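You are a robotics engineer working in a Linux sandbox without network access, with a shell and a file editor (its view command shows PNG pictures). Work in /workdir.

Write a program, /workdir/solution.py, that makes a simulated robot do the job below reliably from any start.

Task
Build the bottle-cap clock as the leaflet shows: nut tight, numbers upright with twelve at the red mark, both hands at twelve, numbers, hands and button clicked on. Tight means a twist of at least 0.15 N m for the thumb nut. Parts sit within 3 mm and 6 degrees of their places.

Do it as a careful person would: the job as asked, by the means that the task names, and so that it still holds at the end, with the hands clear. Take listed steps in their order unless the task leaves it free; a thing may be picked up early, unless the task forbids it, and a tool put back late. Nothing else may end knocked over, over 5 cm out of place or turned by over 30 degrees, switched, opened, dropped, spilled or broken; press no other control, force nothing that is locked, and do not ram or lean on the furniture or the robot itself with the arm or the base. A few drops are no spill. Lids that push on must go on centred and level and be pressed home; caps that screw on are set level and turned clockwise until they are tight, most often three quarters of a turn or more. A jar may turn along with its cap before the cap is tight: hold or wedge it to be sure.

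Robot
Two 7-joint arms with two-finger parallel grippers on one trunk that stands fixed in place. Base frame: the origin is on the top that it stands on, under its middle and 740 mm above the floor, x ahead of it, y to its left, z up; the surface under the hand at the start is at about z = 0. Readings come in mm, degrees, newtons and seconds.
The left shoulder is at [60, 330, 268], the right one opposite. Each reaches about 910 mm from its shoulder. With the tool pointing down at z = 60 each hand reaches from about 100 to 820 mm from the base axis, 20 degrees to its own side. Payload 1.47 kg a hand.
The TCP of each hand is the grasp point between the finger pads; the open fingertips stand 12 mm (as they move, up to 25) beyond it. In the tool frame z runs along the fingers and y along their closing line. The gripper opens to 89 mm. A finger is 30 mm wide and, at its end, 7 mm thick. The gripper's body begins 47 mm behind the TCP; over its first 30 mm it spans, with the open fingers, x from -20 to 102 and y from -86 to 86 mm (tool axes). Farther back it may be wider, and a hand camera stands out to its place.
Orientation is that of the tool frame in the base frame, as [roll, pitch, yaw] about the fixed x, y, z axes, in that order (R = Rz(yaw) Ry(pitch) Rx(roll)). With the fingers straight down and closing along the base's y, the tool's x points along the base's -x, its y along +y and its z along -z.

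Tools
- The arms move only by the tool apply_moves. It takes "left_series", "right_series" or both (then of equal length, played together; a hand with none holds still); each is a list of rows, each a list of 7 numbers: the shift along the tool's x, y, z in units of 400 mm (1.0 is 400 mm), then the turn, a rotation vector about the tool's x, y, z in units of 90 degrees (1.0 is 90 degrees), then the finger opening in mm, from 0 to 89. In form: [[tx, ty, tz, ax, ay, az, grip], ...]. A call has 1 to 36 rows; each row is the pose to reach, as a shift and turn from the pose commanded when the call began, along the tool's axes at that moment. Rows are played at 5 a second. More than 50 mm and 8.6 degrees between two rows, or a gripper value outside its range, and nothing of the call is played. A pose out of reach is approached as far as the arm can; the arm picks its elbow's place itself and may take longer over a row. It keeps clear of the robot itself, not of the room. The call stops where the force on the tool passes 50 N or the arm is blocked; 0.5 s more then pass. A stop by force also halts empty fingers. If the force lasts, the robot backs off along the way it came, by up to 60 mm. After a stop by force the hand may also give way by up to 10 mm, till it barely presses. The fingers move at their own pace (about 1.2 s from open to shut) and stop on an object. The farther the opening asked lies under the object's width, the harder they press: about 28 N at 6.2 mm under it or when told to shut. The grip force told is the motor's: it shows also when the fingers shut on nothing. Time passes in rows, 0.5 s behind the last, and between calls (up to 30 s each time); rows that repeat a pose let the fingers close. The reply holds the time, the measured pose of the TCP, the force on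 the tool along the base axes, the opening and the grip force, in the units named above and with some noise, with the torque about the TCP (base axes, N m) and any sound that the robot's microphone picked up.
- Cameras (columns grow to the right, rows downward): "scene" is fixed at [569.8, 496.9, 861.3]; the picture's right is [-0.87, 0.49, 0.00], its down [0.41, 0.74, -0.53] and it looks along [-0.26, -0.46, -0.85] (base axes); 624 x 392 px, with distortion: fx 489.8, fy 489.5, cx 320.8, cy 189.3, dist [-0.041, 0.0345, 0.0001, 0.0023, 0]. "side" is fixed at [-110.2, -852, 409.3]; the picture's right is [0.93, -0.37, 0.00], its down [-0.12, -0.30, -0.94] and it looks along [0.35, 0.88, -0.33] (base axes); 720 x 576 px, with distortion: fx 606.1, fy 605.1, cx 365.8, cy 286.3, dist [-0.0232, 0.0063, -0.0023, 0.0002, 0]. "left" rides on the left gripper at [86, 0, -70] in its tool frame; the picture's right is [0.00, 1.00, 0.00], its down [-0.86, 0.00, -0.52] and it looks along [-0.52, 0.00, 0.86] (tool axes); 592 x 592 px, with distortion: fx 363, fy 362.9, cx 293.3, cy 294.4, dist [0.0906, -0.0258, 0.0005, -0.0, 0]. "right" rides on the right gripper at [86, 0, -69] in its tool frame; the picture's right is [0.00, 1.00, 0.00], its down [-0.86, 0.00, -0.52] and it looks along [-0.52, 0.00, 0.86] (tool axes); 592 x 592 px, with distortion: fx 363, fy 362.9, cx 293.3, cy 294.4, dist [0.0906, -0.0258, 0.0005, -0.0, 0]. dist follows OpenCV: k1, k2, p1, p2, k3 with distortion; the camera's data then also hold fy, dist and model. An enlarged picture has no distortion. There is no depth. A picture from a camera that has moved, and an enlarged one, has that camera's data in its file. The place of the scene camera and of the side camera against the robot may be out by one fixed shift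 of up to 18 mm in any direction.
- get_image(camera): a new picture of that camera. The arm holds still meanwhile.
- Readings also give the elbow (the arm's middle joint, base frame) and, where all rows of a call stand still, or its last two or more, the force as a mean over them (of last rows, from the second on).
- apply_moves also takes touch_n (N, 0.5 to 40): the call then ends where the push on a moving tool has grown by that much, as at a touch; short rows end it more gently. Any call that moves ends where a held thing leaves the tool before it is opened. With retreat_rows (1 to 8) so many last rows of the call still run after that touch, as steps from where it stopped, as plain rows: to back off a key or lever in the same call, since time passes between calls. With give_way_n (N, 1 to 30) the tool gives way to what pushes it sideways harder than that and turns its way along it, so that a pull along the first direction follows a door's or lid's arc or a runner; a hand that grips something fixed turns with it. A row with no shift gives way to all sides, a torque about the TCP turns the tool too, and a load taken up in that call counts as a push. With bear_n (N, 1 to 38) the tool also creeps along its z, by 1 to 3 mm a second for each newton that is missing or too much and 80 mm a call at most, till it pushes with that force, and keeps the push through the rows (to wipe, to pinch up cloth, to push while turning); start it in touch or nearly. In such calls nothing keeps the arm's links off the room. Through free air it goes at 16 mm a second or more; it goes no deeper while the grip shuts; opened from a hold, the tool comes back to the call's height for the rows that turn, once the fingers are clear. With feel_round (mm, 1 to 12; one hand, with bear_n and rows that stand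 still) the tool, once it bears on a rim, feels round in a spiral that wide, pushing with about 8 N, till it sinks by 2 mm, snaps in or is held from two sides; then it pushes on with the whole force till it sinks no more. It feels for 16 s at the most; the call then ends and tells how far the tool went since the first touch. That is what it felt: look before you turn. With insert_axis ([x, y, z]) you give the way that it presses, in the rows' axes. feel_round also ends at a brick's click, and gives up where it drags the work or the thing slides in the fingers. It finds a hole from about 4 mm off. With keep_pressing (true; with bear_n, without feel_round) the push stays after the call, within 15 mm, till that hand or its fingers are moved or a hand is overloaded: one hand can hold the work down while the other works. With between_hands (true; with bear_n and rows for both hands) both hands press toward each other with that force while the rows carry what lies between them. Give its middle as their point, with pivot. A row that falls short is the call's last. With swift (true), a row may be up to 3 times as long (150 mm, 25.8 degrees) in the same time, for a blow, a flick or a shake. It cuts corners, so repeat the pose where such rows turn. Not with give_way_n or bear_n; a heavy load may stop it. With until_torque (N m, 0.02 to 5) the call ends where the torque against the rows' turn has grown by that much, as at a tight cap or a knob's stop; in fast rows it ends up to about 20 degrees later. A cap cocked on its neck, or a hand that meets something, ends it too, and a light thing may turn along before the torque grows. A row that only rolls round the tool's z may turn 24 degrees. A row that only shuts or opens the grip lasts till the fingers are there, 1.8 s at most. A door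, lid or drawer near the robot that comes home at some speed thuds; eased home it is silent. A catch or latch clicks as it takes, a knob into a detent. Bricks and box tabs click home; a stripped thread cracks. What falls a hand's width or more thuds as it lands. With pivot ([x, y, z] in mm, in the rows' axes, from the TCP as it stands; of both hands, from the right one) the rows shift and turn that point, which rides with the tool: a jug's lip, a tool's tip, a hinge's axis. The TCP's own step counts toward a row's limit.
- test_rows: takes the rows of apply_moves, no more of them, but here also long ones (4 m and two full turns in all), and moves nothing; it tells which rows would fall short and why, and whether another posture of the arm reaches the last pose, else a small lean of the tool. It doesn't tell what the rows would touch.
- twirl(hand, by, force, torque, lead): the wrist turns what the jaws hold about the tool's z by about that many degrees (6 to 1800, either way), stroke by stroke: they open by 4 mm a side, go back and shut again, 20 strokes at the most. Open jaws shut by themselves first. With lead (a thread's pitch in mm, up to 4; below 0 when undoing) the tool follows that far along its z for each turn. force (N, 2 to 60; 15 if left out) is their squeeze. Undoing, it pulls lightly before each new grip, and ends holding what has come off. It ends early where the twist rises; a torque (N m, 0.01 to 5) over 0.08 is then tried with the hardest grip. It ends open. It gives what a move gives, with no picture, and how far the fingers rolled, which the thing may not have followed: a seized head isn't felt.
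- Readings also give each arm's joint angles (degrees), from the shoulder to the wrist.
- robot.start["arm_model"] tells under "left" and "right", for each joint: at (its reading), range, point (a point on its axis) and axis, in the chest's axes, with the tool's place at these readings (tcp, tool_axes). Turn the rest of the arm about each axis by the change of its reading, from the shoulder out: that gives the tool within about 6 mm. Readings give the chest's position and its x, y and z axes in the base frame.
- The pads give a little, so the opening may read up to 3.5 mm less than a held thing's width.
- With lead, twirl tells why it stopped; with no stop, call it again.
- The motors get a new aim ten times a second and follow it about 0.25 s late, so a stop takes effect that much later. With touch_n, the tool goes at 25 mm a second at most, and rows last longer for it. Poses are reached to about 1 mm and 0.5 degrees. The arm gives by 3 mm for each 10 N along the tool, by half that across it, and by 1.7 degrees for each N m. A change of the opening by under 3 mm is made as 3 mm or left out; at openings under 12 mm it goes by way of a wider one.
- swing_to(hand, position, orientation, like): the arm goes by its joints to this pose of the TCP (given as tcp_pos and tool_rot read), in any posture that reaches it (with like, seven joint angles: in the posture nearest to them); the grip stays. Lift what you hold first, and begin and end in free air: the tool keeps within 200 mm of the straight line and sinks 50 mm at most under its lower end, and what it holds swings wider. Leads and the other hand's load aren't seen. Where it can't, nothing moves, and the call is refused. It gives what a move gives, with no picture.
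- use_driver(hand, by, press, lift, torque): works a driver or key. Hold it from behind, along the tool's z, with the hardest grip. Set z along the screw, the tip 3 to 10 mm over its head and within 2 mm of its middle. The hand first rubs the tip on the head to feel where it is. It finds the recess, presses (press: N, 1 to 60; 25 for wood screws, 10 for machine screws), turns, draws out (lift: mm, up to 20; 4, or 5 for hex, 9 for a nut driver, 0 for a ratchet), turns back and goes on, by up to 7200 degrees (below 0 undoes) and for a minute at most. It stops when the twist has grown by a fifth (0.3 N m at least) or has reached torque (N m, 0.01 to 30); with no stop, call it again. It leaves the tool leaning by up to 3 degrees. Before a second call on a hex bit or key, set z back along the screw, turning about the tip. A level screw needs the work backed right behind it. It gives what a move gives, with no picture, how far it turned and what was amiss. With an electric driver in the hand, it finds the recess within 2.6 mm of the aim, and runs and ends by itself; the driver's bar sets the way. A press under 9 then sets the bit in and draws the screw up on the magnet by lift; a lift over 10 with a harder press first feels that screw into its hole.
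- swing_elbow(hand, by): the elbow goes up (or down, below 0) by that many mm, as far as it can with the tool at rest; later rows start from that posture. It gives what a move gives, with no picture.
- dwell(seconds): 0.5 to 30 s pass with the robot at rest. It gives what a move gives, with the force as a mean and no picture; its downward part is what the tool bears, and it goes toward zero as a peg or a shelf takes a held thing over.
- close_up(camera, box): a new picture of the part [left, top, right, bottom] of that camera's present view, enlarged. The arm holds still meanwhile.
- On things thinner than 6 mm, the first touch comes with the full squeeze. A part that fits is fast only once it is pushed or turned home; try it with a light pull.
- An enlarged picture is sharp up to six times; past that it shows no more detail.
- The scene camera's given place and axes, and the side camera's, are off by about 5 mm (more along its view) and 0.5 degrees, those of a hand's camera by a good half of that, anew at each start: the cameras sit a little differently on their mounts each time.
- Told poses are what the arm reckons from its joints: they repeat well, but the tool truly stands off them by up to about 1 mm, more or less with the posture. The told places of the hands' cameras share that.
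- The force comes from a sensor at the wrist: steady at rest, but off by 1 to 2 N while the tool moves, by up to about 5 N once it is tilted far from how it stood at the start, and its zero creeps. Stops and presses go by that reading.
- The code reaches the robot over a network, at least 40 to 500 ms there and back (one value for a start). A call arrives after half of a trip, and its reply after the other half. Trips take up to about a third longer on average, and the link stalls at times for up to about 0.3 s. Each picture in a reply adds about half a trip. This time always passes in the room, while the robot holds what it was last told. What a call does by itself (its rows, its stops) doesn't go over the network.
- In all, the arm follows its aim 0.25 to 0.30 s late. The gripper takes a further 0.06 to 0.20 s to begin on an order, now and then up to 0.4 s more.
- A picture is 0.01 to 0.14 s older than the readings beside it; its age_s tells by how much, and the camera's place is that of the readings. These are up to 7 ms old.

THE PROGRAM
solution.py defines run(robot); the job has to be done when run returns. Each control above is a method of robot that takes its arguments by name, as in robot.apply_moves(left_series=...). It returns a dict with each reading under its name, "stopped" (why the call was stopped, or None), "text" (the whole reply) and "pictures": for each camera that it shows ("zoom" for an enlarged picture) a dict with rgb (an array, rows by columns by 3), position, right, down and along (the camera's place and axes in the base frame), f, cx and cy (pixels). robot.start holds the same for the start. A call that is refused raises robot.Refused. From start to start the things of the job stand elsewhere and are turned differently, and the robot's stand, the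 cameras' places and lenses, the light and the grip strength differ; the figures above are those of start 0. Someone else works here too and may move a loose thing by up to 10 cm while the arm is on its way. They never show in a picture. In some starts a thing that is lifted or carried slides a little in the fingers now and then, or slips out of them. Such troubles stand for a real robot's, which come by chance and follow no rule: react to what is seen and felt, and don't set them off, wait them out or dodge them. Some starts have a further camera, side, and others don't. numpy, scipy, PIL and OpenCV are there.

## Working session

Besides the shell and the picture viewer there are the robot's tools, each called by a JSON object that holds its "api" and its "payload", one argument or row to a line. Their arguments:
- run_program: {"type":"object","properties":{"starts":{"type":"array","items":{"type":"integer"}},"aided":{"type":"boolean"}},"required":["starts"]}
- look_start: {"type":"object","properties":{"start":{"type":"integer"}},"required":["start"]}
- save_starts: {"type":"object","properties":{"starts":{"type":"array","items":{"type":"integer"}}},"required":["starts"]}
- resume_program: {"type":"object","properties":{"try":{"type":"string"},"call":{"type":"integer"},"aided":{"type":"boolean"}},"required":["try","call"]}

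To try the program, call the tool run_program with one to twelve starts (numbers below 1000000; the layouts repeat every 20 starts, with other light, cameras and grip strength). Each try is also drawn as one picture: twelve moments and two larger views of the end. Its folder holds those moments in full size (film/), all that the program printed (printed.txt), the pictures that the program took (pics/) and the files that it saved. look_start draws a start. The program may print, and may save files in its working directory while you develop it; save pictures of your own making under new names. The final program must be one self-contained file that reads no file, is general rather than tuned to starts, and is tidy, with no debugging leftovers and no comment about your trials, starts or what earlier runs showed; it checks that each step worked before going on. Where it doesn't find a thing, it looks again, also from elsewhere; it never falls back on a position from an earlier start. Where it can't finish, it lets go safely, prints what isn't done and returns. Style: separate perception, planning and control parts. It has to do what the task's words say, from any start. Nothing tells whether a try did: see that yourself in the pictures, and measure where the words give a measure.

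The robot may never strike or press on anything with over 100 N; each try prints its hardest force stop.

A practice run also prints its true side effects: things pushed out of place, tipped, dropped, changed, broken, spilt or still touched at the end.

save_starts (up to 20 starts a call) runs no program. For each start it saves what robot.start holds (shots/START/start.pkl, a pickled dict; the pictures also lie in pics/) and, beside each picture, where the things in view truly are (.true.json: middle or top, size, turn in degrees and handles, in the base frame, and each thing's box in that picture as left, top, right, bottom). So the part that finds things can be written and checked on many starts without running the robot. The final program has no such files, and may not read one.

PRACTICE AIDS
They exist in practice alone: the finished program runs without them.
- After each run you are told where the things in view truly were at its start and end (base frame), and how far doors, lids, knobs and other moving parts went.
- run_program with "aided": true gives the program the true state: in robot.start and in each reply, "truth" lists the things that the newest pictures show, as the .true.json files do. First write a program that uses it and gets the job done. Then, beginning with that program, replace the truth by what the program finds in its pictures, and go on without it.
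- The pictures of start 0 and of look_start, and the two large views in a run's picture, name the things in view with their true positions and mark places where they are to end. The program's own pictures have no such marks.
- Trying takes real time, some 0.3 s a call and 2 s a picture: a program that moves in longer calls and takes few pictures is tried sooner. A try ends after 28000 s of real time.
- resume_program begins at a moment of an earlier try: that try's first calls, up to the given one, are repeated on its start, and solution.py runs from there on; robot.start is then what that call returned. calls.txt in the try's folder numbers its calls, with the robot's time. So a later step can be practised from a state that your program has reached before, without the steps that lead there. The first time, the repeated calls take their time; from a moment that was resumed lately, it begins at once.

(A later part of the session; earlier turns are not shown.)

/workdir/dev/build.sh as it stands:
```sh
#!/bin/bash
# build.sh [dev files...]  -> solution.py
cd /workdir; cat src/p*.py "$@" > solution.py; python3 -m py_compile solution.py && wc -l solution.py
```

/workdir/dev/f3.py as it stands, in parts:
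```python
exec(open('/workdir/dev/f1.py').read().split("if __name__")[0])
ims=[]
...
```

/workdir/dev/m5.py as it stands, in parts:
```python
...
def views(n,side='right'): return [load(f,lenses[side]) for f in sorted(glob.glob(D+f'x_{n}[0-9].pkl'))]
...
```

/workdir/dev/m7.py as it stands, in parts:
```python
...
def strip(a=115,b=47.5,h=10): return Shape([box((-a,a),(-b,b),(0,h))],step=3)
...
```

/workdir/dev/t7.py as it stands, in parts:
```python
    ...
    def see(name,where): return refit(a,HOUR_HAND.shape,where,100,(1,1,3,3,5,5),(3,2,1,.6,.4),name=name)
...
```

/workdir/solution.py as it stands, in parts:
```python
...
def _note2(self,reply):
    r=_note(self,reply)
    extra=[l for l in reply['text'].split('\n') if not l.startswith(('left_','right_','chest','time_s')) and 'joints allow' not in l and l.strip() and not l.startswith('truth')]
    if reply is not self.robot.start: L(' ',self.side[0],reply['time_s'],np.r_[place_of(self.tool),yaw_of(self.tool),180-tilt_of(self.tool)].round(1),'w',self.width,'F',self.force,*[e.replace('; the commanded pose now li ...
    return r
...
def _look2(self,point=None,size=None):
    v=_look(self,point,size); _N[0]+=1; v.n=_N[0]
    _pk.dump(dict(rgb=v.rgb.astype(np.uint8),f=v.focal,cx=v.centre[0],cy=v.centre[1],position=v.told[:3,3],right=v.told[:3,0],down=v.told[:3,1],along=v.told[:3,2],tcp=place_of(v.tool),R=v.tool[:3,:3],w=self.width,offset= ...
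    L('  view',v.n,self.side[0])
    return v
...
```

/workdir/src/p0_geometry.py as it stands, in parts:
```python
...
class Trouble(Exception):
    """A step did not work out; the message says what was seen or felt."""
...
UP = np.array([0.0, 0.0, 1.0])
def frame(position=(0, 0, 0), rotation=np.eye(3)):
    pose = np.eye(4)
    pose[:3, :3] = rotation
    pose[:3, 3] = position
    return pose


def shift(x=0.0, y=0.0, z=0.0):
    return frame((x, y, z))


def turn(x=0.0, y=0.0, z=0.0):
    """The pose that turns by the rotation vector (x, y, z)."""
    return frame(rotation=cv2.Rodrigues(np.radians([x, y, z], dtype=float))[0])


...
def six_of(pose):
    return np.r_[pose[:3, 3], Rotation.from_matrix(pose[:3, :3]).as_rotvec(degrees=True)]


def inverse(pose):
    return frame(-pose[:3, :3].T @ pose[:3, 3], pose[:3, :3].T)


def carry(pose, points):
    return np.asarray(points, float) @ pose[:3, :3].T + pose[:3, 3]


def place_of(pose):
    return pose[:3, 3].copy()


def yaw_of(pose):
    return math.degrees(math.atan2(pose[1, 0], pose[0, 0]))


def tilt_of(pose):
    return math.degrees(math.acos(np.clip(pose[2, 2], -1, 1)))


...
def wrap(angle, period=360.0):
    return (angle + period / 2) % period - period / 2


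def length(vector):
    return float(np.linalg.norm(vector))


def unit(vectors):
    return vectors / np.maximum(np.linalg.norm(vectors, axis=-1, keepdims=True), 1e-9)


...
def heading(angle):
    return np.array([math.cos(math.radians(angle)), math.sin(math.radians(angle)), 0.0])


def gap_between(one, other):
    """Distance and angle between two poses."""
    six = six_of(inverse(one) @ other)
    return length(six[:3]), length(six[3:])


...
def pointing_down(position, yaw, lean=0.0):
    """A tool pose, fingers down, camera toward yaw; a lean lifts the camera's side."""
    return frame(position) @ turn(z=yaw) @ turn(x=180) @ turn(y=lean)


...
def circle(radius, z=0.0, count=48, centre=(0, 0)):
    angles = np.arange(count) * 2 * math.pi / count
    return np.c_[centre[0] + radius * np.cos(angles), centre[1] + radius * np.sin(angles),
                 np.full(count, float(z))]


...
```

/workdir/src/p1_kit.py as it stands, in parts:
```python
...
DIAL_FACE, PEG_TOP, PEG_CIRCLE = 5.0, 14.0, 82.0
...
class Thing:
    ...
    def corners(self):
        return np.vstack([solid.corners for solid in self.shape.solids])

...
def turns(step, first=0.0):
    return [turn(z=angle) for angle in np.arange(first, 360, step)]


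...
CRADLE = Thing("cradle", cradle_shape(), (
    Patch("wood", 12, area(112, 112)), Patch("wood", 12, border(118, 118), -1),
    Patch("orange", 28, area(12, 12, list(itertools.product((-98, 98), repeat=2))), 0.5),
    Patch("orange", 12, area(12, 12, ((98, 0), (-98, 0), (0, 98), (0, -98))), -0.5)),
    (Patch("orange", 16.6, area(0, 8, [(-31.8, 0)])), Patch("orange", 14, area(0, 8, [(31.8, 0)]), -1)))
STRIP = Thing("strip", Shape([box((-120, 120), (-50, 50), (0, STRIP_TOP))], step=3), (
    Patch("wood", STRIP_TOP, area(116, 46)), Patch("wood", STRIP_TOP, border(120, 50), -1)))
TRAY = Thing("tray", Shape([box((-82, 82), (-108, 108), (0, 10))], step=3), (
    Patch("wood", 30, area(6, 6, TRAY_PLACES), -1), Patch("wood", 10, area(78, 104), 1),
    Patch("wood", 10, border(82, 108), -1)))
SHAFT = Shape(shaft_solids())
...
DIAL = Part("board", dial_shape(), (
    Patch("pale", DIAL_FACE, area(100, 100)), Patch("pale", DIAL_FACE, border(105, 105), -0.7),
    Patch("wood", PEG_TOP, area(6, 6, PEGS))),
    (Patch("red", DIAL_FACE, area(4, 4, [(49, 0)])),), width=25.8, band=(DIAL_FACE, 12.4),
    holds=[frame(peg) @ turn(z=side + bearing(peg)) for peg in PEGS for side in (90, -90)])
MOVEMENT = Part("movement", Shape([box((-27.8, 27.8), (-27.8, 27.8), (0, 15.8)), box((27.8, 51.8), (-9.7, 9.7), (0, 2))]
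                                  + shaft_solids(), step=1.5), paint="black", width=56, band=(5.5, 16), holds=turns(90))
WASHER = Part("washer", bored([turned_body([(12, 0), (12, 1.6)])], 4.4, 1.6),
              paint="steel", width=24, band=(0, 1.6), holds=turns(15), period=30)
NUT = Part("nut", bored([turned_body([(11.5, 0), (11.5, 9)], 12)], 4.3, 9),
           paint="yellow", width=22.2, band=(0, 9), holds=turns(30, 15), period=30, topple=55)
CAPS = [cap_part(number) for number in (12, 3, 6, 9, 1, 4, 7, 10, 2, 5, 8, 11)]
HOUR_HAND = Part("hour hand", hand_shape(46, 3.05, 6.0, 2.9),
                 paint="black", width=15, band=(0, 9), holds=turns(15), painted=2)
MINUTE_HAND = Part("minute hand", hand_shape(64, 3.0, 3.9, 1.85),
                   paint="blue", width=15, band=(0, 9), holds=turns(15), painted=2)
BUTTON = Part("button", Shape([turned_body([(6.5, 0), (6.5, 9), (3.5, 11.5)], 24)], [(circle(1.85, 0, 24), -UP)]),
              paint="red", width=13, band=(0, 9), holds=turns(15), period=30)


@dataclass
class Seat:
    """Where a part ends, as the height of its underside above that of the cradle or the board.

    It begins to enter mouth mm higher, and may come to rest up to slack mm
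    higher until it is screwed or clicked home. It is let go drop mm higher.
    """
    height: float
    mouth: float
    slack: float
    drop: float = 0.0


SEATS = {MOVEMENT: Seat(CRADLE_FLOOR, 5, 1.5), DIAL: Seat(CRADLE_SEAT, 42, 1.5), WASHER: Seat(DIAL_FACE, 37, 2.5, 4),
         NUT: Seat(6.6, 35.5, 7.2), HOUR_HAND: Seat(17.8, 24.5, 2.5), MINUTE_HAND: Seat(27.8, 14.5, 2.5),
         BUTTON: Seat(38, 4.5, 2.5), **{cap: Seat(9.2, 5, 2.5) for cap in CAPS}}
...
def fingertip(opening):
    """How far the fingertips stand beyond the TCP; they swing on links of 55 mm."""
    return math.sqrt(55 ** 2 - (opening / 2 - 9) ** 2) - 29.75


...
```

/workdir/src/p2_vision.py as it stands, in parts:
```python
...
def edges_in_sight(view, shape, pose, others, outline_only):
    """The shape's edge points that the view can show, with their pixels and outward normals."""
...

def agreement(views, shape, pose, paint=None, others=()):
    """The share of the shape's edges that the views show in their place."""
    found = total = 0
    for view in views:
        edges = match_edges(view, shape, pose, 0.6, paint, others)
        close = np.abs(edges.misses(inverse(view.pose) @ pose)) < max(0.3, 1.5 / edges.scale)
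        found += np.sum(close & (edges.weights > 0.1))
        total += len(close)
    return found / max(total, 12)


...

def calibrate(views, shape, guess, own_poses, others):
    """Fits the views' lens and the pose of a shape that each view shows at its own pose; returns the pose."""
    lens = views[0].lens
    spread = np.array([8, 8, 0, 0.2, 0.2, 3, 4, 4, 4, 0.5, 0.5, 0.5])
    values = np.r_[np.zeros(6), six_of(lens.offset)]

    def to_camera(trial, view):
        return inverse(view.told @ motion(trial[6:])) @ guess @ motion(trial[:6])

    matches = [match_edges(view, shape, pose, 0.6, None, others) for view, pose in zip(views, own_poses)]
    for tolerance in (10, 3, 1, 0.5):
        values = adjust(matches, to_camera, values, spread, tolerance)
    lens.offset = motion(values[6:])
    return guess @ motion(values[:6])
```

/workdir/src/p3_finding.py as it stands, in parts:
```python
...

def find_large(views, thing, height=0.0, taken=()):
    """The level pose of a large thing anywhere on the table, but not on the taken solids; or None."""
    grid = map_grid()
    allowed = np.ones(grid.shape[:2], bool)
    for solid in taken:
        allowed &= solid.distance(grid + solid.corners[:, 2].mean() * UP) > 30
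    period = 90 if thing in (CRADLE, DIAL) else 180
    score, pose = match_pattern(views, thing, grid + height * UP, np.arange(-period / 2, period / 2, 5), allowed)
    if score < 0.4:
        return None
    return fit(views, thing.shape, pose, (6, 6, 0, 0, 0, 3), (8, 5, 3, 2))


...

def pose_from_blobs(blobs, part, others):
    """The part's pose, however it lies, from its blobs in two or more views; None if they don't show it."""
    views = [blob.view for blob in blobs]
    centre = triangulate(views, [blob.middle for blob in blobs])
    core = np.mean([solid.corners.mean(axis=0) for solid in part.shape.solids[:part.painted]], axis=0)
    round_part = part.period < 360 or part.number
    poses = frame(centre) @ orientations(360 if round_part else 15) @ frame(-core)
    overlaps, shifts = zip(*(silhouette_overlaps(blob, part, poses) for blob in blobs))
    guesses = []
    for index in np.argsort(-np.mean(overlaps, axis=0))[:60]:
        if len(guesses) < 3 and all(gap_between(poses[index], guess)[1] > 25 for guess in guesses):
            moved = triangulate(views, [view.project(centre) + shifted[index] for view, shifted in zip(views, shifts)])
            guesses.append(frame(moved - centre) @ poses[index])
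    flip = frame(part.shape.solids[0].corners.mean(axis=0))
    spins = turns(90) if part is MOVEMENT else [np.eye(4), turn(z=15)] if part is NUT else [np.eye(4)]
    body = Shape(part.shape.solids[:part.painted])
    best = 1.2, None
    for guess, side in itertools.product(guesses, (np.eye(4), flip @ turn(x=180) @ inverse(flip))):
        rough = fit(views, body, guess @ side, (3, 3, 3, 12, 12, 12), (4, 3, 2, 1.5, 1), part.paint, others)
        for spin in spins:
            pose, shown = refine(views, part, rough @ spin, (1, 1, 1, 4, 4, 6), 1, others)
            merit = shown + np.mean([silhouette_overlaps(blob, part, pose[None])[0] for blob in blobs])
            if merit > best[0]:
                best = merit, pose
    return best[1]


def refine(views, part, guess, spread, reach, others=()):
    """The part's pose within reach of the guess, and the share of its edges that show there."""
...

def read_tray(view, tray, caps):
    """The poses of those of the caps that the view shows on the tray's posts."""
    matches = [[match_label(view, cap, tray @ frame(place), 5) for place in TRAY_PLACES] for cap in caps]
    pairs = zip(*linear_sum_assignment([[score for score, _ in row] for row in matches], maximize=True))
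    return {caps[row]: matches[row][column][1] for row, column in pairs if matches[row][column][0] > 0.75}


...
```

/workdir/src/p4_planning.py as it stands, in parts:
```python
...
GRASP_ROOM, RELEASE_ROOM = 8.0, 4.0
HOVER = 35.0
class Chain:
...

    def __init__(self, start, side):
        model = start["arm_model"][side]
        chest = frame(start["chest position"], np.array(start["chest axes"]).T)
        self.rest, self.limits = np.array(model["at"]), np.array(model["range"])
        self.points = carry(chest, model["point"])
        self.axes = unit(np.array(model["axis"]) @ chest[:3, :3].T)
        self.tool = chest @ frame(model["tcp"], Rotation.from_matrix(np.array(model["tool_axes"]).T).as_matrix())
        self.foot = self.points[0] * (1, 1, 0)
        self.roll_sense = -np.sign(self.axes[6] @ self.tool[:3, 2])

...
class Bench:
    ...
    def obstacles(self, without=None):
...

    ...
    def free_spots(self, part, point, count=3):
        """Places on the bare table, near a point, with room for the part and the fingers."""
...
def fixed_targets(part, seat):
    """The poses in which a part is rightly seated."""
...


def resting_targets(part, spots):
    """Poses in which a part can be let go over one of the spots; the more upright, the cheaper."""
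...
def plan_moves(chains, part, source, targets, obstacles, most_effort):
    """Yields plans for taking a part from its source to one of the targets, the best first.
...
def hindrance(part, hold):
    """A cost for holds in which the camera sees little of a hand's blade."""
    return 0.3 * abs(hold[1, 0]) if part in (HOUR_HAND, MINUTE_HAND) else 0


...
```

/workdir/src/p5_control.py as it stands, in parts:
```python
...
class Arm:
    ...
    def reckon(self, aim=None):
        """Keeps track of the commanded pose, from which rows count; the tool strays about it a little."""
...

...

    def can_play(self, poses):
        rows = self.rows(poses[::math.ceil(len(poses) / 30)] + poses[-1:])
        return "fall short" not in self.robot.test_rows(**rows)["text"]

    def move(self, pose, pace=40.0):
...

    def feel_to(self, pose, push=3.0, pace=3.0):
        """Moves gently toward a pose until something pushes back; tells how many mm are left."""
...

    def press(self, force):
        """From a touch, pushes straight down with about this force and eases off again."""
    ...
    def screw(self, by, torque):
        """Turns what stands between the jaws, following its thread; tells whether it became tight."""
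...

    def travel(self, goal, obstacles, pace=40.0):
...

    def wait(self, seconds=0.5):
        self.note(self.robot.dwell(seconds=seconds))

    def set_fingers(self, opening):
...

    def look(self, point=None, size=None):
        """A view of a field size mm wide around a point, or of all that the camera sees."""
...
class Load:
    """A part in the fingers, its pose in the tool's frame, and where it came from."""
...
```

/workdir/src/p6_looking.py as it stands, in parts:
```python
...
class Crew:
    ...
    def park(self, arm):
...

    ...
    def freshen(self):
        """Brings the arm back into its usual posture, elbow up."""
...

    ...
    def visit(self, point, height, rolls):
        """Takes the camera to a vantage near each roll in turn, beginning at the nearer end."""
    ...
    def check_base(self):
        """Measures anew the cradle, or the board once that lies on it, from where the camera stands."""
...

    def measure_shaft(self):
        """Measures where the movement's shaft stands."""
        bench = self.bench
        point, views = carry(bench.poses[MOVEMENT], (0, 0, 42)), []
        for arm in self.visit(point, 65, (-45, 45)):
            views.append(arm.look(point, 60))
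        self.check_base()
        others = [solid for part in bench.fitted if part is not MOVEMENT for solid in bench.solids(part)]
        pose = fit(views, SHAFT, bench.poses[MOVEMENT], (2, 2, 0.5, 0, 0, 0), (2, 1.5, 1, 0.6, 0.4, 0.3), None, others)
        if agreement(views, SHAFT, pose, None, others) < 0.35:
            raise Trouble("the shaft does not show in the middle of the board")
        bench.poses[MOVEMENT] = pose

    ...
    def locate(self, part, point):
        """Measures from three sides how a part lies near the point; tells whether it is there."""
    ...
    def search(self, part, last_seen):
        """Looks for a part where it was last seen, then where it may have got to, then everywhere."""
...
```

```bash
cd /workdir && cat > src/p7_handling.py <<'EOF'


# ---------------------------------------------------------------------------
# Control: taking a part up, carrying it and putting it down
# ---------------------------------------------------------------------------

SQUEEZE, TOUCH = 8.0, 3.5
NUDGES = [np.zeros(3)] * 2 + [radius * heading(angle) for radius, first in ((0.7, 0), (1.5, 45))
                              for angle in range(first, 360, 90)]


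def way_out(tool):
    """The direction nearest to up in which open fingers pass by what is between them."""
    return unit(UP - tool[:3, 1] * tool[2, 1])


class Handler(Crew):
    def __init__(self, robot):
        super().__init__(robot)
        self.last_seen = {}

    def plan(self, part, targets, most_effort, passed_over=0):
        """The best plan for moving the part, after as many others as are to be passed over; or None."""
        bench = self.bench
        plans = plan_moves(self.chains, part, bench.poses[part], targets, bench.obstacles(part), most_effort)
        return ([None] + list(itertools.islice(plans, passed_over + 1)))[-1]

    def forget(self, part, point):
        self.bench.poses.pop(part, None)
        self.last_seen[part] = point

    def take(self, part, plan):
        """Goes over the part, makes sure that it is still there, grips it and lifts it."""
        arm, bench = self.arm, self.bench
        source = bench.poses[part]
        out = way_out(source @ plan.grasp)
        arm.opening = part.width + plan.room
        arm.travel(frame(out * (2 * HOVER if part is DIAL else HOVER)) @ source @ plan.grasp, self.obstacles())
        spread = (2, 2, 0.3, 0, 0, 3) if tilt_of(source) < 1 else (1, 1, 1, 1, 1, 1)
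        seen = self.see(part, source, spread, 3)
        if seen is None:
            self.forget(part, place_of(source))
            raise Trouble(f"the {part.name} is no longer where it was")
        grasp = seen @ plan.grasp
        bench.poses[part] = seen
        arm.move(frame(out * min(part.band[1] + 8, 20)) @ grasp)
        blocked = arm.feel_to(grasp, TOUCH) > 1.5
        self.forget(part, place_of(seen))
        if blocked:
            raise Trouble(f"the fingers met something on their way to the {part.name}")
        arm.load = Load(part, inverse(arm.tool) @ seen, seen)
        arm.set_fingers(part.width - SQUEEZE)
        self.check_grip()
        arm.move(frame(out * HOVER) @ arm.aim, pace=10)

    def check_grip(self):
        arm = self.arm
        part = arm.load.part
        self.last_seen[part] = place_of(arm.tool @ arm.load.hold)
        if not arm.is_holding():
            arm.load = None
            raise Trouble(f"the {part.name} is not in the fingers; they read {arm.width} mm")

    def check_load(self):
        """Measures how the part sits in the fingers."""
        arm, load = self.arm, self.arm.load
        self.check_grip()
        pose = self.see(load.part, arm.tool @ load.hold, (1.5, 1.5, 0.3, 1.5, 1.5, 2), 2, others=())
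        if pose is None:
            raise Trouble(f"the {load.part.name} does not sit in the fingers as it was taken")
        load.hold = inverse(arm.tool) @ pose

    def bring(self, pose):
        """Carries the load to this pose of its own."""
        self.arm.travel(pose @ inverse(self.arm.load.hold), self.obstacles())
        self.check_load()

    def release(self):
        """Opens the fingers a little; the part is taken to stay where it is."""
        arm, part = self.arm, self.arm.load.part
        self.bench.poses[part] = arm.tool @ arm.load.hold
        arm.load = None
        arm.set_fingers(max(part.width, arm.width) + RELEASE_ROOM)

    def withdraw(self, by=HOVER):
        self.arm.move(frame(way_out(self.arm.aim) * by) @ self.arm.aim, pace=15)

    def set_down(self, pose):
        """From above, lowers the load to a pose or until it touches, and leaves it there."""
        arm, part = self.arm, self.arm.load.part
        arm.feel_to(pose @ inverse(arm.load.hold), TOUCH)
        self.release()
        self.forget(part, carry(pose, part.middle))
        self.withdraw()

    def insert(self, part, spin):
        """Lowers the load into its seat, turned by spin; where it catches, tries again a little aside."""
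        arm, seat = self.arm, SEATS[part]
        self.bring(shift(z=seat.mouth + 8) @ self.bench.seat(part) @ spin)
        if part is not DIAL:
            self.check_base()
        arm.clicked = False
        for nudge in NUDGES:
            goal = frame(nudge) @ self.bench.seat(part) @ spin @ inverse(arm.load.hold)
            arm.move(shift(z=seat.mouth + 2) @ goal, pace=5)
            arm.feel_to(shift(z=seat.drop - 0.5) @ goal, TOUCH, pace=1.5)
            self.check_grip()
            if arm.tool[2, 3] - goal[2, 3] < seat.slack:
                return
            arm.move(shift(z=seat.mouth + 4) @ goal, pace=5)
            self.check_load()
        raise Trouble(f"the {part.name} catches above its seat")

    def upright_grasp(self, part, pose):
        """The tool's pose, straight down and turned as little as may be, for a part that stands on the shaft."""
        step = 180 if part.period == 360 else part.period
        yaw = yaw_of(pose @ part.holds[0])
        yaw += step * round(wrap(yaw_of(self.arm.aim) - yaw) / step)
        x, y, _ = place_of(self.bench.seat(part))
        return pointing_down((x, y, pose[2, 3] + 1.5 + fingertip(part.width)), yaw)

    def reach_round(self, part, pose):
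        """Puts the open fingers on both sides of a part on the shaft."""
        arm, grasp = self.arm, self.upright_grasp(part, pose)
        arm.opening = part.width + GRASP_ROOM
        distance, angle = gap_between(arm.aim, grasp)
        if distance > 4 or angle > 10:
            self.come_over(shift(z=15) @ grasp)
        if arm.feel_to(grasp, TOUCH) > 2:
            raise Trouble(f"the fingers met something beside the {part.name}")

    def come_over(self, tool):
        """Goes to a pose over the board; from near by it only rises first."""
        arm = self.arm
        if length(place_of(arm.aim) - place_of(tool)) > 60 or gap_between(arm.aim, tool)[1] > 45:
            arm.travel(tool, self.obstacles())
        else:
            self.withdraw(max(tool[2, 3] - arm.aim[2, 3], 0))
            arm.move(tool, pace=15)

    def press_home(self, part, force):
        """Presses on the top of a part in its seat with the fingertips, which keep clear of the shaft."""
        arm = self.arm
        opening = 6.0 if part in HANDS else 0.0
        top = place_of(self.bench.seat(part)) + UP * (part.corners[:, 2].max() + fingertip(opening))
        tool = pointing_down(top, yaw_of(arm.aim))
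        self.come_over(shift(z=7) @ tool)
        arm.set_fingers(opening)
        if arm.feel_to(shift(z=-1) @ tool, TOUCH, pace=1.5) > 5:
            raise Trouble(f"the {part.name} stands too high to be pressed home")
        arm.press(force)
        arm.move(shift(z=7) @ tool, pace=5)
        arm.set_fingers(part.width + GRASP_ROOM)

    def let_go(self):
        """Frees the working arm: puts its load back where it came from and rises."""
        arm = self.arm
        arm.wait()
        arm.reckon()
        if arm.load and not arm.is_holding():
            self.forget(arm.load.part, place_of(arm.tool @ arm.load.hold))
            arm.load = None
        if arm.load:
            source = arm.load.source
            self.withdraw(max(0, 100 - arm.aim[2, 3]))
            arm.travel(shift(z=HOVER) @ source @ inverse(arm.load.hold), self.obstacles())
            self.set_down(source)
        elif arm.aim[2, 3] < 130:
            arm.set_fingers(arm.width + RELEASE_ROOM)
            self.withdraw(50)
        self.freshen()
EOF
cat > src/p8_job.py <<'EOF'


# ---------------------------------------------------------------------------
# The job: the steps of the leaflet
# ---------------------------------------------------------------------------

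LEAFLET = [MOVEMENT, DIAL, WASHER, NUT, *CAPS, HOUR_HAND, MINUTE_HAND, BUTTON]
NUT_TORQUE = 0.25
TRIES = 6


class Builder(Handler):
    def __init__(self, robot):
        super().__init__(robot)
        self.shaft_seen_by = None
        self.setbacks = 0

    def steps(self):
        yield self.get_bearings
        for part in LEAFLET:
            if part is WASHER:
                yield self.take_stock
            yield functools.partial(self.fit, part)
        yield self.look_over

    def carry_out(self, step):
        """Does a step; after a setback the arm lets go and begins the step anew."""
        for self.setbacks in range(TRIES):
            try:
                if self.setbacks:
                    self.let_go()
                return step()
            except Missing:
                raise
            except (Trouble, self.arm.robot.Refused) as trouble:
                print(f"Setback: {trouble}.")
        raise Trouble(f"a step failed {TRIES} times")

    def fit(self, part):
        """Gets a part from wherever it is into its seat and makes it fast."""
        bench = self.bench
        if part not in self.last_seen and part in (MOVEMENT, DIAL):
            self.search(part, None)
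            self.last_seen[part] = place_of(bench.poses[part])
        if part not in bench.poses:
            self.find_again(part)
        if not self.sits(part):
            self.insert(part, self.fetch(part))
            if part in CAPS or part is BUTTON:
                self.arm.press(12)
            self.release()
        if part is NUT:
            self.tighten()
        elif part in (*CAPS, *HANDS, BUTTON):
            self.click(part)
        self.confirm(part)
        bench.fitted.append(part)
        if part in (MOVEMENT, DIAL, NUT):
            self.shaft_seen_by = None

    def offset(self, part):
        """How far a part is from its seat: aside, above, tilted and turned."""
        pose = inverse(self.bench.seat(part)) @ self.bench.poses[part]
        return length(pose[:2, 3]), pose[2, 3], tilt_of(pose), wrap(yaw_of(pose), part.period)

    def sits(self, part):
        """Whether the part lies in its seat, if not yet fast."""
        aside, above, tilt, turned = self.offset(part)
        return (aside < 2.5 and -2 < above < SEATS[part].slack and tilt < 12
                and (abs(turned) < 4 or part.period < 360 or part in HANDS))

    def find_again(self, part):
        self.search(part, self.last_seen.get(part))

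    def make_ready(self, part, plan):
        """Sets the plan's arm to work, with its own measure of the shaft where the part goes over it."""
        self.use(plan.chain)
        self.calibrate()
        if part not in (MOVEMENT, *CAPS) and self.shaft_seen_by is not self.arm:
            self.measure_shaft()
            self.shaft_seen_by = self.arm

    def fetch(self, part):
        """Takes the part so that it can go into its seat, and tells by what it is to be turned there.

        A part that lies awry, or out of reach of such a grasp, is first set down on the bare table.
        """
        bench = self.bench
        for _ in range(5):
            source, seat = bench.poses[part], bench.seat(part)
            upright = tilt_of(source) < 5
            plan = upright and self.plan(part, fixed_targets(part, seat), 3.5, self.setbacks // 2)
            if plan:
                self.make_ready(part, plan)
                self.take(part, plan)
                return inverse(seat) @ plan.target
            spots = bench.free_spots(part, place_of((source + seat) / 2 if upright else source))
            plan = self.plan(part, resting_targets(part, spots), 5, self.setbacks // 2)
            if not plan:
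                raise Trouble(f"no grasp of the {part.name} is clear")
            self.use(plan.chain)
            self.calibrate()
            self.take(part, plan)
            self.bring(shift(z=20) @ plan.target)
            self.set_down(plan.target)
            if not self.locate(part, self.last_seen[part]):
                self.find_again(part)
        raise Trouble(f"the {part.name} does not come to lie upright")

    def inspect(self, part, spread):
        """Measures a part in its seat from where the camera stands, or else from another side."""
        bench = self.bench
        guess = bench.poses[part]
        pose = self.see(part, guess, spread, 3)
        if pose is None:
            self.withdraw(25)
            next(self.visit(carry(guess, part.middle), CLOSE_HEIGHT + part.size / 2, (60,)))
            pose = self.see(part, guess, spread, 3)
        if pose is None:
            self.forget(part, place_of(guess))
            raise Trouble(f"the {part.name} does not show in its seat")
        bench.poses[part] = pose
        return pose

    def on_shaft(self, part, height):
        """The part's pose, set level and centred on the shaft at a height over its seat."""
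        return shift(z=height) @ self.bench.seat(part) @ turn(z=self.offset(part)[3])

    def tighten(self):
        """Screws the nut down until the wrist feels that it is tight."""
        arm, bench = self.arm, self.bench
        for _ in range(8):
            height = self.offset(NUT)[1]
            self.reach_round(NUT, self.on_shaft(NUT, max(height, 0)))
            start = arm.tool[2, 3]
            tight = arm.screw(1800, NUT_TORQUE)
            bench.poses[NUT] = self.on_shaft(NUT, max(height + arm.tool[2, 3] - start, 0))
            if tight:
                self.withdraw()
                self.freshen()
                return
            self.inspect(NUT, (0.3, 0.3, 3, 1, 1, 10))
        raise Trouble("the nut does not become tight")

    def aim_hand(self, part):
        """Turns a hand that lies loose on the shaft to twelve, and brings it down to its catch."""
        arm, bench = self.arm, self.bench
        for _ in range(5):
            self.inspect(part, (0.5, 0.5, 4, 4, 4, 6))
            _, above, _, turned = self.offset(part)
            if abs(turned) < 2.5 and above < 3.5:
                return
            pose = self.on_shaft(part, above)
            self.reach_round(part, pose)
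            arm.load = Load(part, inverse(arm.aim) @ pose, pose)
            arm.set_fingers(part.width - SQUEEZE)
            arm.move(self.on_shaft(part, above + 0.5) @ turn(z=-turned) @ inverse(arm.load.hold), pace=2)
            arm.feel_to(bench.seat(part) @ inverse(arm.load.hold), TOUCH, pace=1.5)
            self.release()
        raise Trouble(f"the {part.name} does not stay at twelve")

    def click(self, part):
        """Presses a part home unless it has clicked already."""
        arm = self.arm
        for force in (24, 32):
            if arm.clicked:
                return
            if part in HANDS:
                self.aim_hand(part)
            self.press_home(part, force)
        if not arm.clicked:
            raise Trouble(f"the {part.name} does not click")

    def confirm(self, part):
        """Checks by a picture that the part is where it belongs."""
        arm, bench = self.arm, self.bench
        if arm.aim[2, 3] < 150:
            self.withdraw(max(SEATS[part].mouth, 20) if part is not DIAL else 70)
        if part in (MOVEMENT, DIAL, *CAPS):
            self.inspect(part, (1.5, 1.5, 1, 1, 1, 3))
        else:
            bench.poses[part] = self.on_shaft(part, 0)
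            next(self.visit(place_of(bench.poses[part]), CLOSE_HEIGHT, (0,)))
            self.inspect(part, (0.3, 0.3, 3, 2, 2, 10))
        aside, above, tilt, turned = self.offset(part)
        if aside > 3 or abs(above) > 2 or tilt > 6 or (abs(turned) > 6 and part.period == 360):
            raise Trouble(f"the {part.name} is {aside:.1f} mm aside, {above:.1f} mm high and turned by {turned:.0f} degrees")

    def look_over(self):
        """Checks in one last view that all the parts are still in place."""
        bench = self.bench
        next(self.visit(carry(bench.poses[DIAL], DIAL.middle), 130, (0,)))
        self.check_base()
        view = self.arm.look(carry(bench.poses[DIAL], DIAL.middle), 220)
        for part in (*CAPS, *HANDS, BUTTON):
            if refine([view], part, bench.poses[part], (1, 1, 0.3, 0, 0, 2), 1, bench.obstacles(part))[1] < 0.3:
                print(f"The {part.name} does not show clearly in the last view.")

    def stand_clear(self):
        for arm in self.arms.values():
            self.park(arm)


def run(robot):
    builder = Builder(robot)
    try:
        for step in builder.steps():
            builder.carry_out(step)
        closing = [builder.stand_clear]
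    except Trouble as trouble:
        print(f"Giving up: {trouble}.")
        closing = [builder.let_go, builder.stand_clear]
    for action in closing:
        try:
            action()
        except (Trouble, robot.Refused) as trouble:
            print(f"While clearing the hands: {trouble}.")
    undone = [part.name for part in LEAFLET if part not in builder.bench.fitted]
    print(f"Not fitted: {', '.join(undone)}." if undone else "The clock is built.")
EOF
python3 - <<'EOF'
import re
p='/workdir/src/p1_kit.py'; s=open(p).read()
s=s.replace('''paint="red", width=13, band=(0, 9), holds=turns(15), period=30)
''','''paint="red", width=13, band=(0, 9), holds=turns(15), period=30)
HANDS = (HOUR_HAND, MINUTE_HAND)
''')
s=s.replace('''    It begins to enter mouth mm higher, and may come to rest up to slack mm
    higher until it is screwed or clicked home. It is let go drop mm higher.''','''    It begins to enter mouth mm higher, and can be let go from slack mm higher
    on. The fingers bring it no lower than drop mm above its seat.''')
s=s.replace('''WASHER: Seat(DIAL_FACE, 37, 2.5, 4),
         NUT: Seat(6.6, 35.5, 7.2), HOUR_HAND: Seat(17.8, 24.5, 2.5), MINUTE_HAND: Seat(27.8, 14.5, 2.5),''','''WASHER: Seat(DIAL_FACE, 37, 14, 4),
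         NUT: Seat(6.6, 35.5, 7.5), HOUR_HAND: Seat(17.8, 24.5, 9), MINUTE_HAND: Seat(27.8, 14.5, 8),''')
open(p,'w').write(s)
p='/workdir/src/p5_control.py'; s=open(p).read()
s=s.replace('''    def wait(self, seconds=0.5):''','''    def is_holding(self):
        return -4 < self.width - self.load.part.width < 2

    def wait(self, seconds=0.5):''')
open(p,'w').write(s)
p='/workdir/src/p4_planning.py'; s=open(p).read()
s=s.replace("if part in (HOUR_HAND, MINUTE_HAND) else 0","if part in HANDS else 0")
open(p,'w').write(s)
EOF
cat > dev/log.py <<'EOF'


# ---- development logging (not part of the final program) ----
import pickle as _pk, time as _tm, traceback as _tb, os as _os, json as _js, builtins as _bi
_LOG=open('log.txt','a'); _N=[0]; _T0=_tm.time(); _CALLS=[0]; _LASTV=[None]
def L(*a):
    _bi.print(*[np.round(x,2).tolist() if isinstance(x,np.ndarray) else (round(float(x),2) if isinstance(x,(float,np.floating)) else x) for x in a],file=_LOG,flush=True)
def print(*a): L('PRINT',*a); _bi.print(*a)
def P6(p): return None if p is None else np.r_[place_of(p),yaw_of(p),tilt_of(p)]
def _wrap(owner,name):
    def deco(f):
        old=owner[name] if isinstance(owner,dict) else getattr(owner,name)
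        def new(*a,**k): return f(old,*a,**k)
        if isinstance(owner,dict): owner[name]=new
        else: setattr(owner,name,new)
    return deco
_G=globals()
@_wrap(Arm,'note')
def _(old,self,reply):
    old(self,reply)
    extra=[l for l in reply['text'].split('\n') if not l.startswith(('left_','right_','chest','time_s')) and 'joints allow' not in l and l.strip() and not l.startswith('truth')]
    if reply is not self.robot.start: L('   ',self.side[0],'#%d'%_CALLS[0],reply['time_s'],np.r_[place_of(self.tool),yaw_of(self.tool),180-tilt_of(self.tool)].round(1),'w',self.width,'F',self.force,*[e.replace('; the commanded pose now lies on the row\'s line, as far along as the tool got','').replace('the force on the tool changed by as much as was asked','TOUCH')[:330] for e in extra])
@_wrap(Arm,'look')
def _(old,self,point=None,size=None):
    v=old(self,point,size); _N[0]+=1; v.n=_N[0]
    _pk.dump(dict(rgb=v.rgb.astype(np.uint8),f=v.focal,cx=v.centre[0],cy=v.centre[1],position=v.told[:3,3],right=v.told[:3,0],down=v.told[:3,1],along=v.told[:3,2],tcp=place_of(v.tool),R=v.tool[:3,:3],w=self.width,offset=self.lens.offset,cast=self.lens.cast,side=self.side),open(f'v{v.n:03d}.pkl','wb'))
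    L('    view',v.n,self.side[0],'#%d'%_CALLS[0]); _LASTV[0]=v
    return v
@_wrap(Arm,'can_play')
def _(old,self,poses):
    r=old(self,poses)
    if not r: L('    cannot play',P6(poses[-1]),self.robot.last['text'][:300].replace('\n',' '))
    return r
def SHOW(v,items,tag=''):
    im=np.clip(v.rgb[:,:,::-1]*1.2,0,255).astype(np.uint8).copy()
    for shape,pose in items:
        for q in edges_in_sight(v,shape,pose,(),False)[1]: cv2.circle(im,(int(q[0]*16),int(q[1]*16)),14,(255,0,255),-1,cv2.LINE_AA,4)
    cv2.imwrite(f'o{getattr(v,"n",0):03d}{tag}.jpg',im)
_QUIET=[0]
@_wrap(_G,'refine')
def _(old,views,part,guess,spread,reach,others=()):
    pose,shown=old(views,part,guess,spread,reach,others)
    if not _QUIET[0]:
        L('  refine',part.name,'v',[getattr(v,'n',0) for v in views],P6(pose),'d',six_of(inverse(guess)@pose),'shown',shown)
        if len(views)==1: SHOW(views[0],[(part.shape,pose)]+([(part.label,pose)] if part.label else []))
    return pose,shown
@_wrap(_G,'pose_from_blobs')
def _(old,blobs,part,others):
    _QUIET[0]=1; t=_tm.process_time()
    try: pose=old(blobs,part,others)
    finally: _QUIET[0]=0
    L('  blobs',part.name,[b.view.n for b in blobs],P6(pose),'cpu',_tm.process_time()-t)
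    for b in blobs: SHOW(b.view,[(part.shape,pose)] if pose is not None else [])
    return pose
@_wrap(_G,'agreement')
def _(old,views,shape,pose,paint=None,others=()):
    r=old(views,shape,pose,paint,others)
    name={id(CRADLE.shape):'cradle',id(DIAL.shape):'dial',id(SHAFT):'shaft'}.get(id(shape))
    if name:
        L('  agree',name,[getattr(v,'n',0) for v in views],P6(pose),r)
        for v in views: SHOW(v,[(shape,pose)])
    return r
@_wrap(_G,'calibrate')
def _(old,views,*a):
    r=old(views,*a); L('  lens',six_of(views[0].lens.offset),views[0].lens.cast); return r
@_wrap(_G,'find_large')
def _(old,views,thing,*a):
    r=old(views,thing,*a); L('  large',thing.name,P6(r)); return r
@_wrap(_G,'read_tray')
def _(old,view,tray,caps):
    r=old(view,tray,caps); L('  tray',P6(tray),{c.number:P6(p).round().tolist()[:4] for c,p in r.items()}); SHOW(view,[(TRAY.shape,tray)]+[(c.label,p) for c,p in r.items()]); return r
@_wrap(Handler,'plan')
def _(old,self,part,*a):
    t=_tm.process_time(); r=old(self,part,*a); s=self.bench.poses[part]
    tl=lambda p: np.r_[place_of(p),yaw_of(p),180-tilt_of(p)].round(1)
    L('  plan',part.name,*(('L' if r.chain.foot[1]>0 else 'R','grasp',tl(s@r.grasp),'to',tl(r.target@r.grasp),'part',P6(r.target),'room',r.room,'hold',place_of(inverse(r.grasp))) if r else ('NONE',)),'cpu',_tm.process_time()-t); return r
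@_wrap(Builder,'offset')
def _(old,self,part):
    r=old(self,part)
    if r[0]<20: L('  offset',part.name,np.array(r))
    return r
for _n in ('take','insert','tighten','aim_hand','press_home','confirm','let_go','search','locate','set_down','check_load','measure_shaft','look_over'):
    if hasattr(Builder,_n):
        @_wrap(Builder,_n)
        def _(old,self,*a,_n=_n):
            L(' >',_n,*[x.name if isinstance(x,Thing) else x for x in a if isinstance(x,Thing) or (isinstance(x,np.ndarray) and x.ndim==1)]); return old(self,*a)
class _Proxy:
    def __init__(s,robot): s._r=robot; s.start=robot.start; s.Refused=robot.Refused
    def __getattr__(s,name):
        f=getattr(s._r,name)
        def call(**k):
            _CALLS[0]+=1
            try: s.last=f(**k)
            except s.Refused as e: L('    REFUSED',name,str(e)[:300]); raise
            return s.last
        return call
def _kit(): return {t.name:t for t in (CRADLE,STRIP,TRAY,*LEAFLET)}
class _Pk(_pk.Pickler):
    def persistent_id(s,o):
        if isinstance(o,Thing): return o.name
        if isinstance(o,_Proxy): return '@robot'
def _save(b,i):
    for v in b.overviews: v._paints={}
    _Pk(open(f'state{i:02d}.pkl','wb')).dump(dict(b=b.__dict__,i=i,calls=_CALLS[0]))
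def _load(path,robot):
    class U(_pk.Unpickler):
        def persistent_load(s,k): return robot if k=='@robot' else _kit()[k]
        def find_class(s,m,n): return _G[n] if n in _G and isinstance(_G[n],type) and not m.startswith(('numpy','scipy')) else super().find_class(m,n)
    return U(open(path,'rb')).load()
class _Pk2(_Pk):
    def reducer_override(s,o):
        if isinstance(o,type) and _G.get(o.__name__) is o and o.__module__==Arm.__module__: return (_bi.eval,('__KIT__["%s"]'%o.__name__,))
        return NotImplemented
_bi.__KIT__=_G; _Pk=_Pk2
_STATE=[None]; _OPT=_js.load(open('/workdir/dev/opt.json')) if _os.path.exists('/workdir/dev/opt.json') else {}
@_wrap(Builder,'__init__')
def _(old,self,robot):
    if 'arm_model' in robot.start: return old(self,robot)
    st=_STATE[0]=_load(_OPT['resume'],robot); self.__dict__.update(st['b']); _CALLS[0]=st['calls']
    for k,v in _OPT.get('attrs',{}).items(): self.__dict__.setdefault(k,eval(v))
@_wrap(Builder,'steps')
def _(old,self):
    for i,step in enumerate(old(self)):
        if _STATE[0] and i<_STATE[0]['i']: continue
        if i>=_OPT.get('stop',99): return
        L('STEP',i,getattr(step,'__name__',None) or step.args[0].name,'after call',_CALLS[0],'real',round(_tm.time()-_T0))
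        try: _save(self,i)
        except Exception: L(_tb.format_exc())
        yield step
@_wrap(_G,'run')
def _(old,robot):
    try: old(_Proxy(robot))
    except Exception: L(_tb.format_exc()); _bi.print(_tb.format_exc()[-600:])
    L('real',_tm.time()-_T0,'calls',_CALLS[0],'views',_N[0])
EOF
echo '{}' > dev/opt.json; dev/build.sh dev/log.py && python3 - <<'EOF'
import sys,pickle,time,os
os.chdir('/workdir/tmp'); sys.path.insert(0,'/workdir')
t=time.time(); import solution as S; print(time.time()-t)
class R:
    start=pickle.load(open('/workdir/shots/5/start.pkl','rb'))
    class Refused(Exception): pass
b=S.Builder(S._Proxy(R())); S._save(b,0); st=S._load('state00.pkl',None); print(st['b'].keys())
EOF
```

```text
2319 solution.py
0.5798118114471436
dict_keys(['arms', 'bench', 'arm', 'calibrated_on', 'overviews', 'last_seen', 'shaft_seen_by', 'setbacks'])
```

{"api": "run_program", "payload": {
  "starts": [5]
}}

```text
start 5: the program ran to its end; ended at 35 s after 22 calls; force stops 0; side effects: none; picture: runs/017_start5/film.png
truly, at the start (base frame, mm): clock movement middle [160.0, 28.0, 29.0], turned 6.0 degrees; clock face board middle [370.0, 182.0, 42.0], turned -103.0 degrees; steel washer middle [408.0, -218.0, 21.0], turned -86.0 degrees; number cap middle [205.0, -221.0, 26.0], turned -85.0 degrees; number cap middle [199.0, -273.0, 26.0], turned -122.0 degrees; number cap middle [193.0, -325.0, 26.0], turned -92.0 degrees; number cap middle [186.0, -376.0, 26.0], turned -67.0 degrees; number cap middle [257.0, -228.0, 26.0], turned -107.0 degrees; number cap middle [251.0, -279.0, 26.0], turned -79.0 degrees; number cap middle [244.0, -331.0, 26.0], turned -129.0 degrees; number cap middle [238.0, -383.0, 26.0], turned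 -89.0 degrees; number cap middle [309.0, -234.0, 26.0], turned -112.0 degrees; number cap middle [302.0, -286.0, 26.0], turned -73.0 degrees; number cap middle [296.0, -337.0, 26.0], turned -103.0 degrees; number cap middle [289.0, -389.0, 26.0], turned -62.0 degrees; thumb nut middle [477.0, -280.0, 15.0], turned 73.0 degrees
truly, at the end (base frame, mm): clock movement middle [160.0, 28.0, 29.0], turned 6.0 degrees; clock face board middle [370.0, 182.0, 42.0], turned -103.0 degrees; steel washer middle [408.0, -218.0, 21.0], turned -86.0 degrees; number cap middle [205.0, -221.0, 26.0], turned -85.0 degrees; number cap middle [199.0, -273.0, 26.0], turned -122.0 degrees; number cap middle [193.0, -325.0, 26.0], turned -92.0 degrees; number cap middle [186.0, -376.0, 26.0], turned -67.0 degrees; number cap middle [257.0, -228.0, 26.0], turned -107.0 degrees; number cap middle [251.0, -279.0, 26.0], turned -79.0 degrees; number cap middle [244.0, -331.0, 26.0], turned -129.0 degrees; number cap middle [238.0, -383.0, 26.0], turned -89.0 degrees; number cap middle [309.0, -234.0, 26.0], turned -112.0 degrees; number cap middle [302.0, -286.0, 26.0], turned -73.0 degrees; number cap middle [296.0, -337.0, 26.0], turned -103.0 degrees; number cap middle [289.0, -389.0, 26.0], turned -62.0 degrees; thumb nut middle [477.0, -280.0, 15.0], turned 73.0 degrees
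Setback: a pose is out of the left arm's reach.
Setback: a pose is out of the left arm's reach.
Setback: a pose is out of the left arm's reach.
Setback: a pose is out of the left arm's reach.
Setback: a pose is out of the left arm's reach.
Setback: a pose is out of the left arm's reach.
Giving up: a step failed 6 times.
Not fitted: movement, board, washer, nut, cap 12, cap 3, cap 6, cap 9, cap 1, cap 4, cap 7, cap 10, cap 2, cap 5, cap 8, cap 11, hour hand, minute hand, button.
```

```bash
cd /workdir && cat runs/017_start5/log.txt | head -20; cat dev/e4.py dev/e6.py | head -70; cat dev/f1.py
```

```text
STEP 0 get_bearings after call 0 real 0
    r #1 3.9 [349.8, -330.2, 330.4, 0.1, 0.2] w 88.7 F [-0.1, -0.1, -0.2]
    r #2 5.3 [349.9, -330.3, 330.3, 0.0, 0.2] w 88.7 F [0.1, -0.2, -0.2]
PRINT Setback: a pose is out of the left arm's reach.
 > let_go
    l #3 6.7 [388.0, -52.2, 297.0, 180.0, 0.0] w 88.7 F [0.1, 0.0, 0.2]
    l #4 10.4 [320.2, 26.8, 296.9, -49.3, 0.1] w 88.7 F [-0.2, -0.1, 0.0]
    l #5 11.8 [320.3, 26.7, 296.8, -49.4, 0.1] w 88.7 F [0.0, -0.3, 0.1]
PRINT Setback: a pose is out of the left arm's reach.
 > let_go
    l #6 13.2 [320.3, 26.7, 296.8, -49.4, 0.1] w 88.7 F [-0.3, -0.2, 0.1]
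    l #7 14.4 [320.3, 26.7, 296.8, -49.4, 0.1] w 88.7 F [-0.2, -0.1, 0.0]
    l #8 15.7 [320.3, 26.7, 296.8, -49.4, 0.1] w 88.7 F [-0.1, -0.2, 0.1]
PRINT Setback: a pose is out of the left arm's reach.
 > let_go
    l #9 17.1 [320.3, 26.7, 296.8, -49.4, 0.1] w 88.7 F [-0.2, -0.1, 0.1]
    l #10 18.3 [320.3, 26.7, 296.8, -49.4, 0.1] w 88.7 F [-0.3, -0.2, 0.0]
    l #11 19.7 [320.3, 26.7, 296.8, -49.4, 0.1] w 88.7 F [-0.1, -0.2, -0.1]
PRINT Setback: a pose is out of the left arm's reach.
 > let_go
def run(robot):
    L=A(robot,'left'); R=A(robot,'right')
    b=np.array(truth(robot.start,'clock face board')[0]['centre'])
    m=np.array(truth(robot.start,'clock movement')[0]['centre'])
    def go(a,p,Q):
        a.move(p,Q,hold=2)
    def cal(a):
        az=math.degrees(math.atan2(b[1]-(330 if a is L else -330),b[0]-60))
        top=b+[0,0,180]; swing(a,top,ori(az))
        for i,(d,yaw) in enumerate([((0,0,0),0),((0,0,0),120),((0,0,0),0),((0,0,0),-120),((0,0,-70),-120),((-50,70,0),-120),((-50,-70,0),-120)]):
            go(a,top+d,ori(az+yaw)); a.zoom(b,230,f'cal{a.side}{i}')
    def tour(a,name,t,size,views):
        for i,(dist,yaw,tilt) in enumerate(views):
            if swing(a,*a.viewpose(t,dist,yaw,tilt)): a.zoom(t,size,f'{name}{i}')
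    swing(R,[300,-400,350],ori(0))
    cal(L)
    tour(L,'peg',b+[-60,-60,0],70,[(220,0,31),(220,180,-15),(220,90,-15)])
    tour(L,'mov',m,100,[(250,0,31),(250,0,-20),(250,-60,-25),(250,60,-20)])
    swing(L,[330,400,400],ori(90))
    cal(R)
    j=np.array([341,-48,15])
    tour(R,'jig',j,300,[(330,0,31),(330,180,-15),(330,-90,-15)])
    tour(R,'pocket',j,100,[(250,0,31),(250,-90,-15),(250,0,-15)])
    tour(R,'corner',j+[-105,-105,10],70,[(220,0,31),(220,-90,-15),(220,0,-15),(220,100,-15)])
    c=np.array(truth(robot.start,'number cap')[-1]['centre'])
    tour(R,'cap',c,50,[(200,0,31),(200,-90,-30),(200,150,-20)])
    w=np.array(truth(robot.start,'steel washer')[0]['centre']); n=np.array(truth(robot.start,'thumb nut')[0]['centre'])
    V=[(200,90,31),(200,-130,-25),(200,130,-25)]
    tour(R,'strip',w+[20,-95,-10],280,[(300,180,31),(300,150,-10),(300,-90,-10)])
    tour(R,'washer',w,45,V); tour(R,'nut',n,45,V)
    tour(R,'hour',[410,-340,13],75,V); tour(R,'minute',[562,-310,4],95,V); tour(R,'button',[539,-469,5],45,V)
def ik2(s,p,R,q5,q6=-30):
    d=np.array(p)-s.pt[0]; az=math.degrees(math.atan2(d[1],d[0])); sg=s.ax[0,2]
    q=np.array([az*sg,-25,0,160,q5,q6,0.])
    _,R1,_,X=s.fk(q); a=math.degrees(math.atan2(R[1,0],R[0,0])-math.atan2(R1[1,0],R1[0,0]))
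    q[6]=np.clip(((a+180)%360-180)*np.sign(X[6,2]),-170,170)
    for it in range(60):
        p1,R1,P,X=s.fk(q)
        e=np.r_[(p-p1)/300,Rot.from_matrix(R@R1.T).as_rotvec(),math.radians(q5-q[4])]
        J=np.vstack([np.cross(X,p1-P).T/300,X.T,np.eye(7)[4]])
        dq=J.T@np.linalg.solve(J@J.T+1e-4*np.eye(7),e); dq*=min(1,0.3/np.abs(dq).max())
        q=np.clip(q+np.degrees(dq),s.lim[:,0]+2,s.lim[:,1]-2)
    return q,np.linalg.norm(e)*300
def run(robot):
    L=A(robot,'left'); k=Kin(robot.start,'left')
    f=open('log.txt','w')
    def say(t,p):
        print(t,'err',(L.p-p).round(1),'q',np.round(L.q).astype(int).tolist(),'elbow',np.round(L.last['left_elbow']),'|',L.last['stopped'],L.last['text'].split('z of:')[-1][:16].split('\n')[0],L.last['time_s'],file=f)
    for az,yaw,q5 in ((20,20,150),(20,70,160),(20,-30,-160),(20,110,160),(20,150,160)):
        u=np.array([math.cos(math.radians(az)),math.sin(math.radians(az)),0]); s=np.array([60,330,0])
        p=s+u*260+[0,0,200]; swing(L,p,ori(yaw)); say(f'yaw{yaw} start',p)
        p=s+u*200+[0,0,130]; q,e=ik2(k,p,ori(yaw),q5); print('ik',q.round(),e,file=f)
        try: L.swing(p,ori(yaw),like=q.tolist()); say(' swung',p)
        except robot.Refused as ex: print(ex,file=f); continue
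        for r,z in ((160,100),(160,30),(135,30),(115,30),(115,100),(300,130)):
            p=s+u*r+[0,0,z]
            L.move(p,ori(yaw),step=25,hold=2); say(f' r{r} z{z}',p)
if __name__=='__main__':
    np.set_printoptions(precision=0,suppress=True,linewidth=170)
    k=Kin(pickle.load(open('shots/0/start.pkl','rb')),'left')
    for r,z in ((200,130),(160,30),(120,10),(120,100),(300,10),(450,10)):
        for q5 in (90,120,140,170): print(r,z,*ik2(k,np.array([60+r,330,z]),ori(0),q5))
exec(open('/workdir/dev/common.py').read())
import time
def folder(n): return f'/workdir/runs/004_start{n}' if n<=10 else f'/workdir/runs/005_start{n}'
def survey(n):
    l,r=Lens(),Lens()
    for le,k in ((l,'sm'),(r,'sr')): le.learn_cast(load(f'{folder(n)}/x_{k}.pkl',le))
    return [load(f'{folder(n)}/x_{k}.pkl',le) for k,le in (('sl',l),('sm',l),('sr',r))],l,r
def solids(t,p): return [s.moved(p) for s in t.shape.solids]
if __name__=='__main__':
  ims=[]; out={}
  for n in map(int,sys.argv[1:]):
    V,l,r=survey(n); t0=time.time(); taken=[]; P={}; line=f'{n:2d}'
    for t,h in ((CRADLE,0),(DIAL,35),(TRAY,0),(STRIP,0)):
        p=find_large(V,t,h,taken)
        if p is None: line+=f' {t.name} NONE'; continue
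        if t in (CRADLE,DIAL): p=facing_right_way(V,t,p)
        P[t.name]=p; taken+=solids(t,p)[:1]
        line+=f' {t.name} {p[0,3]:.0f},{p[1,3]:.0f},{yaw_of(p):.0f} a{agreement(V,t.shape,p):.2f}'
    W=find_papers(V,solids(DIAL,P['board'])[:1]); line+=' '+str([(int(w.low[0]),int(w.low[1]),int(w.high[1])) for w in W])
    print(line,round(time.time()-t0,1))
    pickle.dump(P,open(f'/workdir/tmp/P{n}.pkl','wb'))
    for v in V[1:]: ims.append(overlay(v,[(t.shape,P[t.name]) for t in (CRADLE,DIAL,TRAY,STRIP) if t.name in P]+[(Shape([w],step=6),np.eye(4)) for w in W],size=400))
  tile(ims[:16],4)
```

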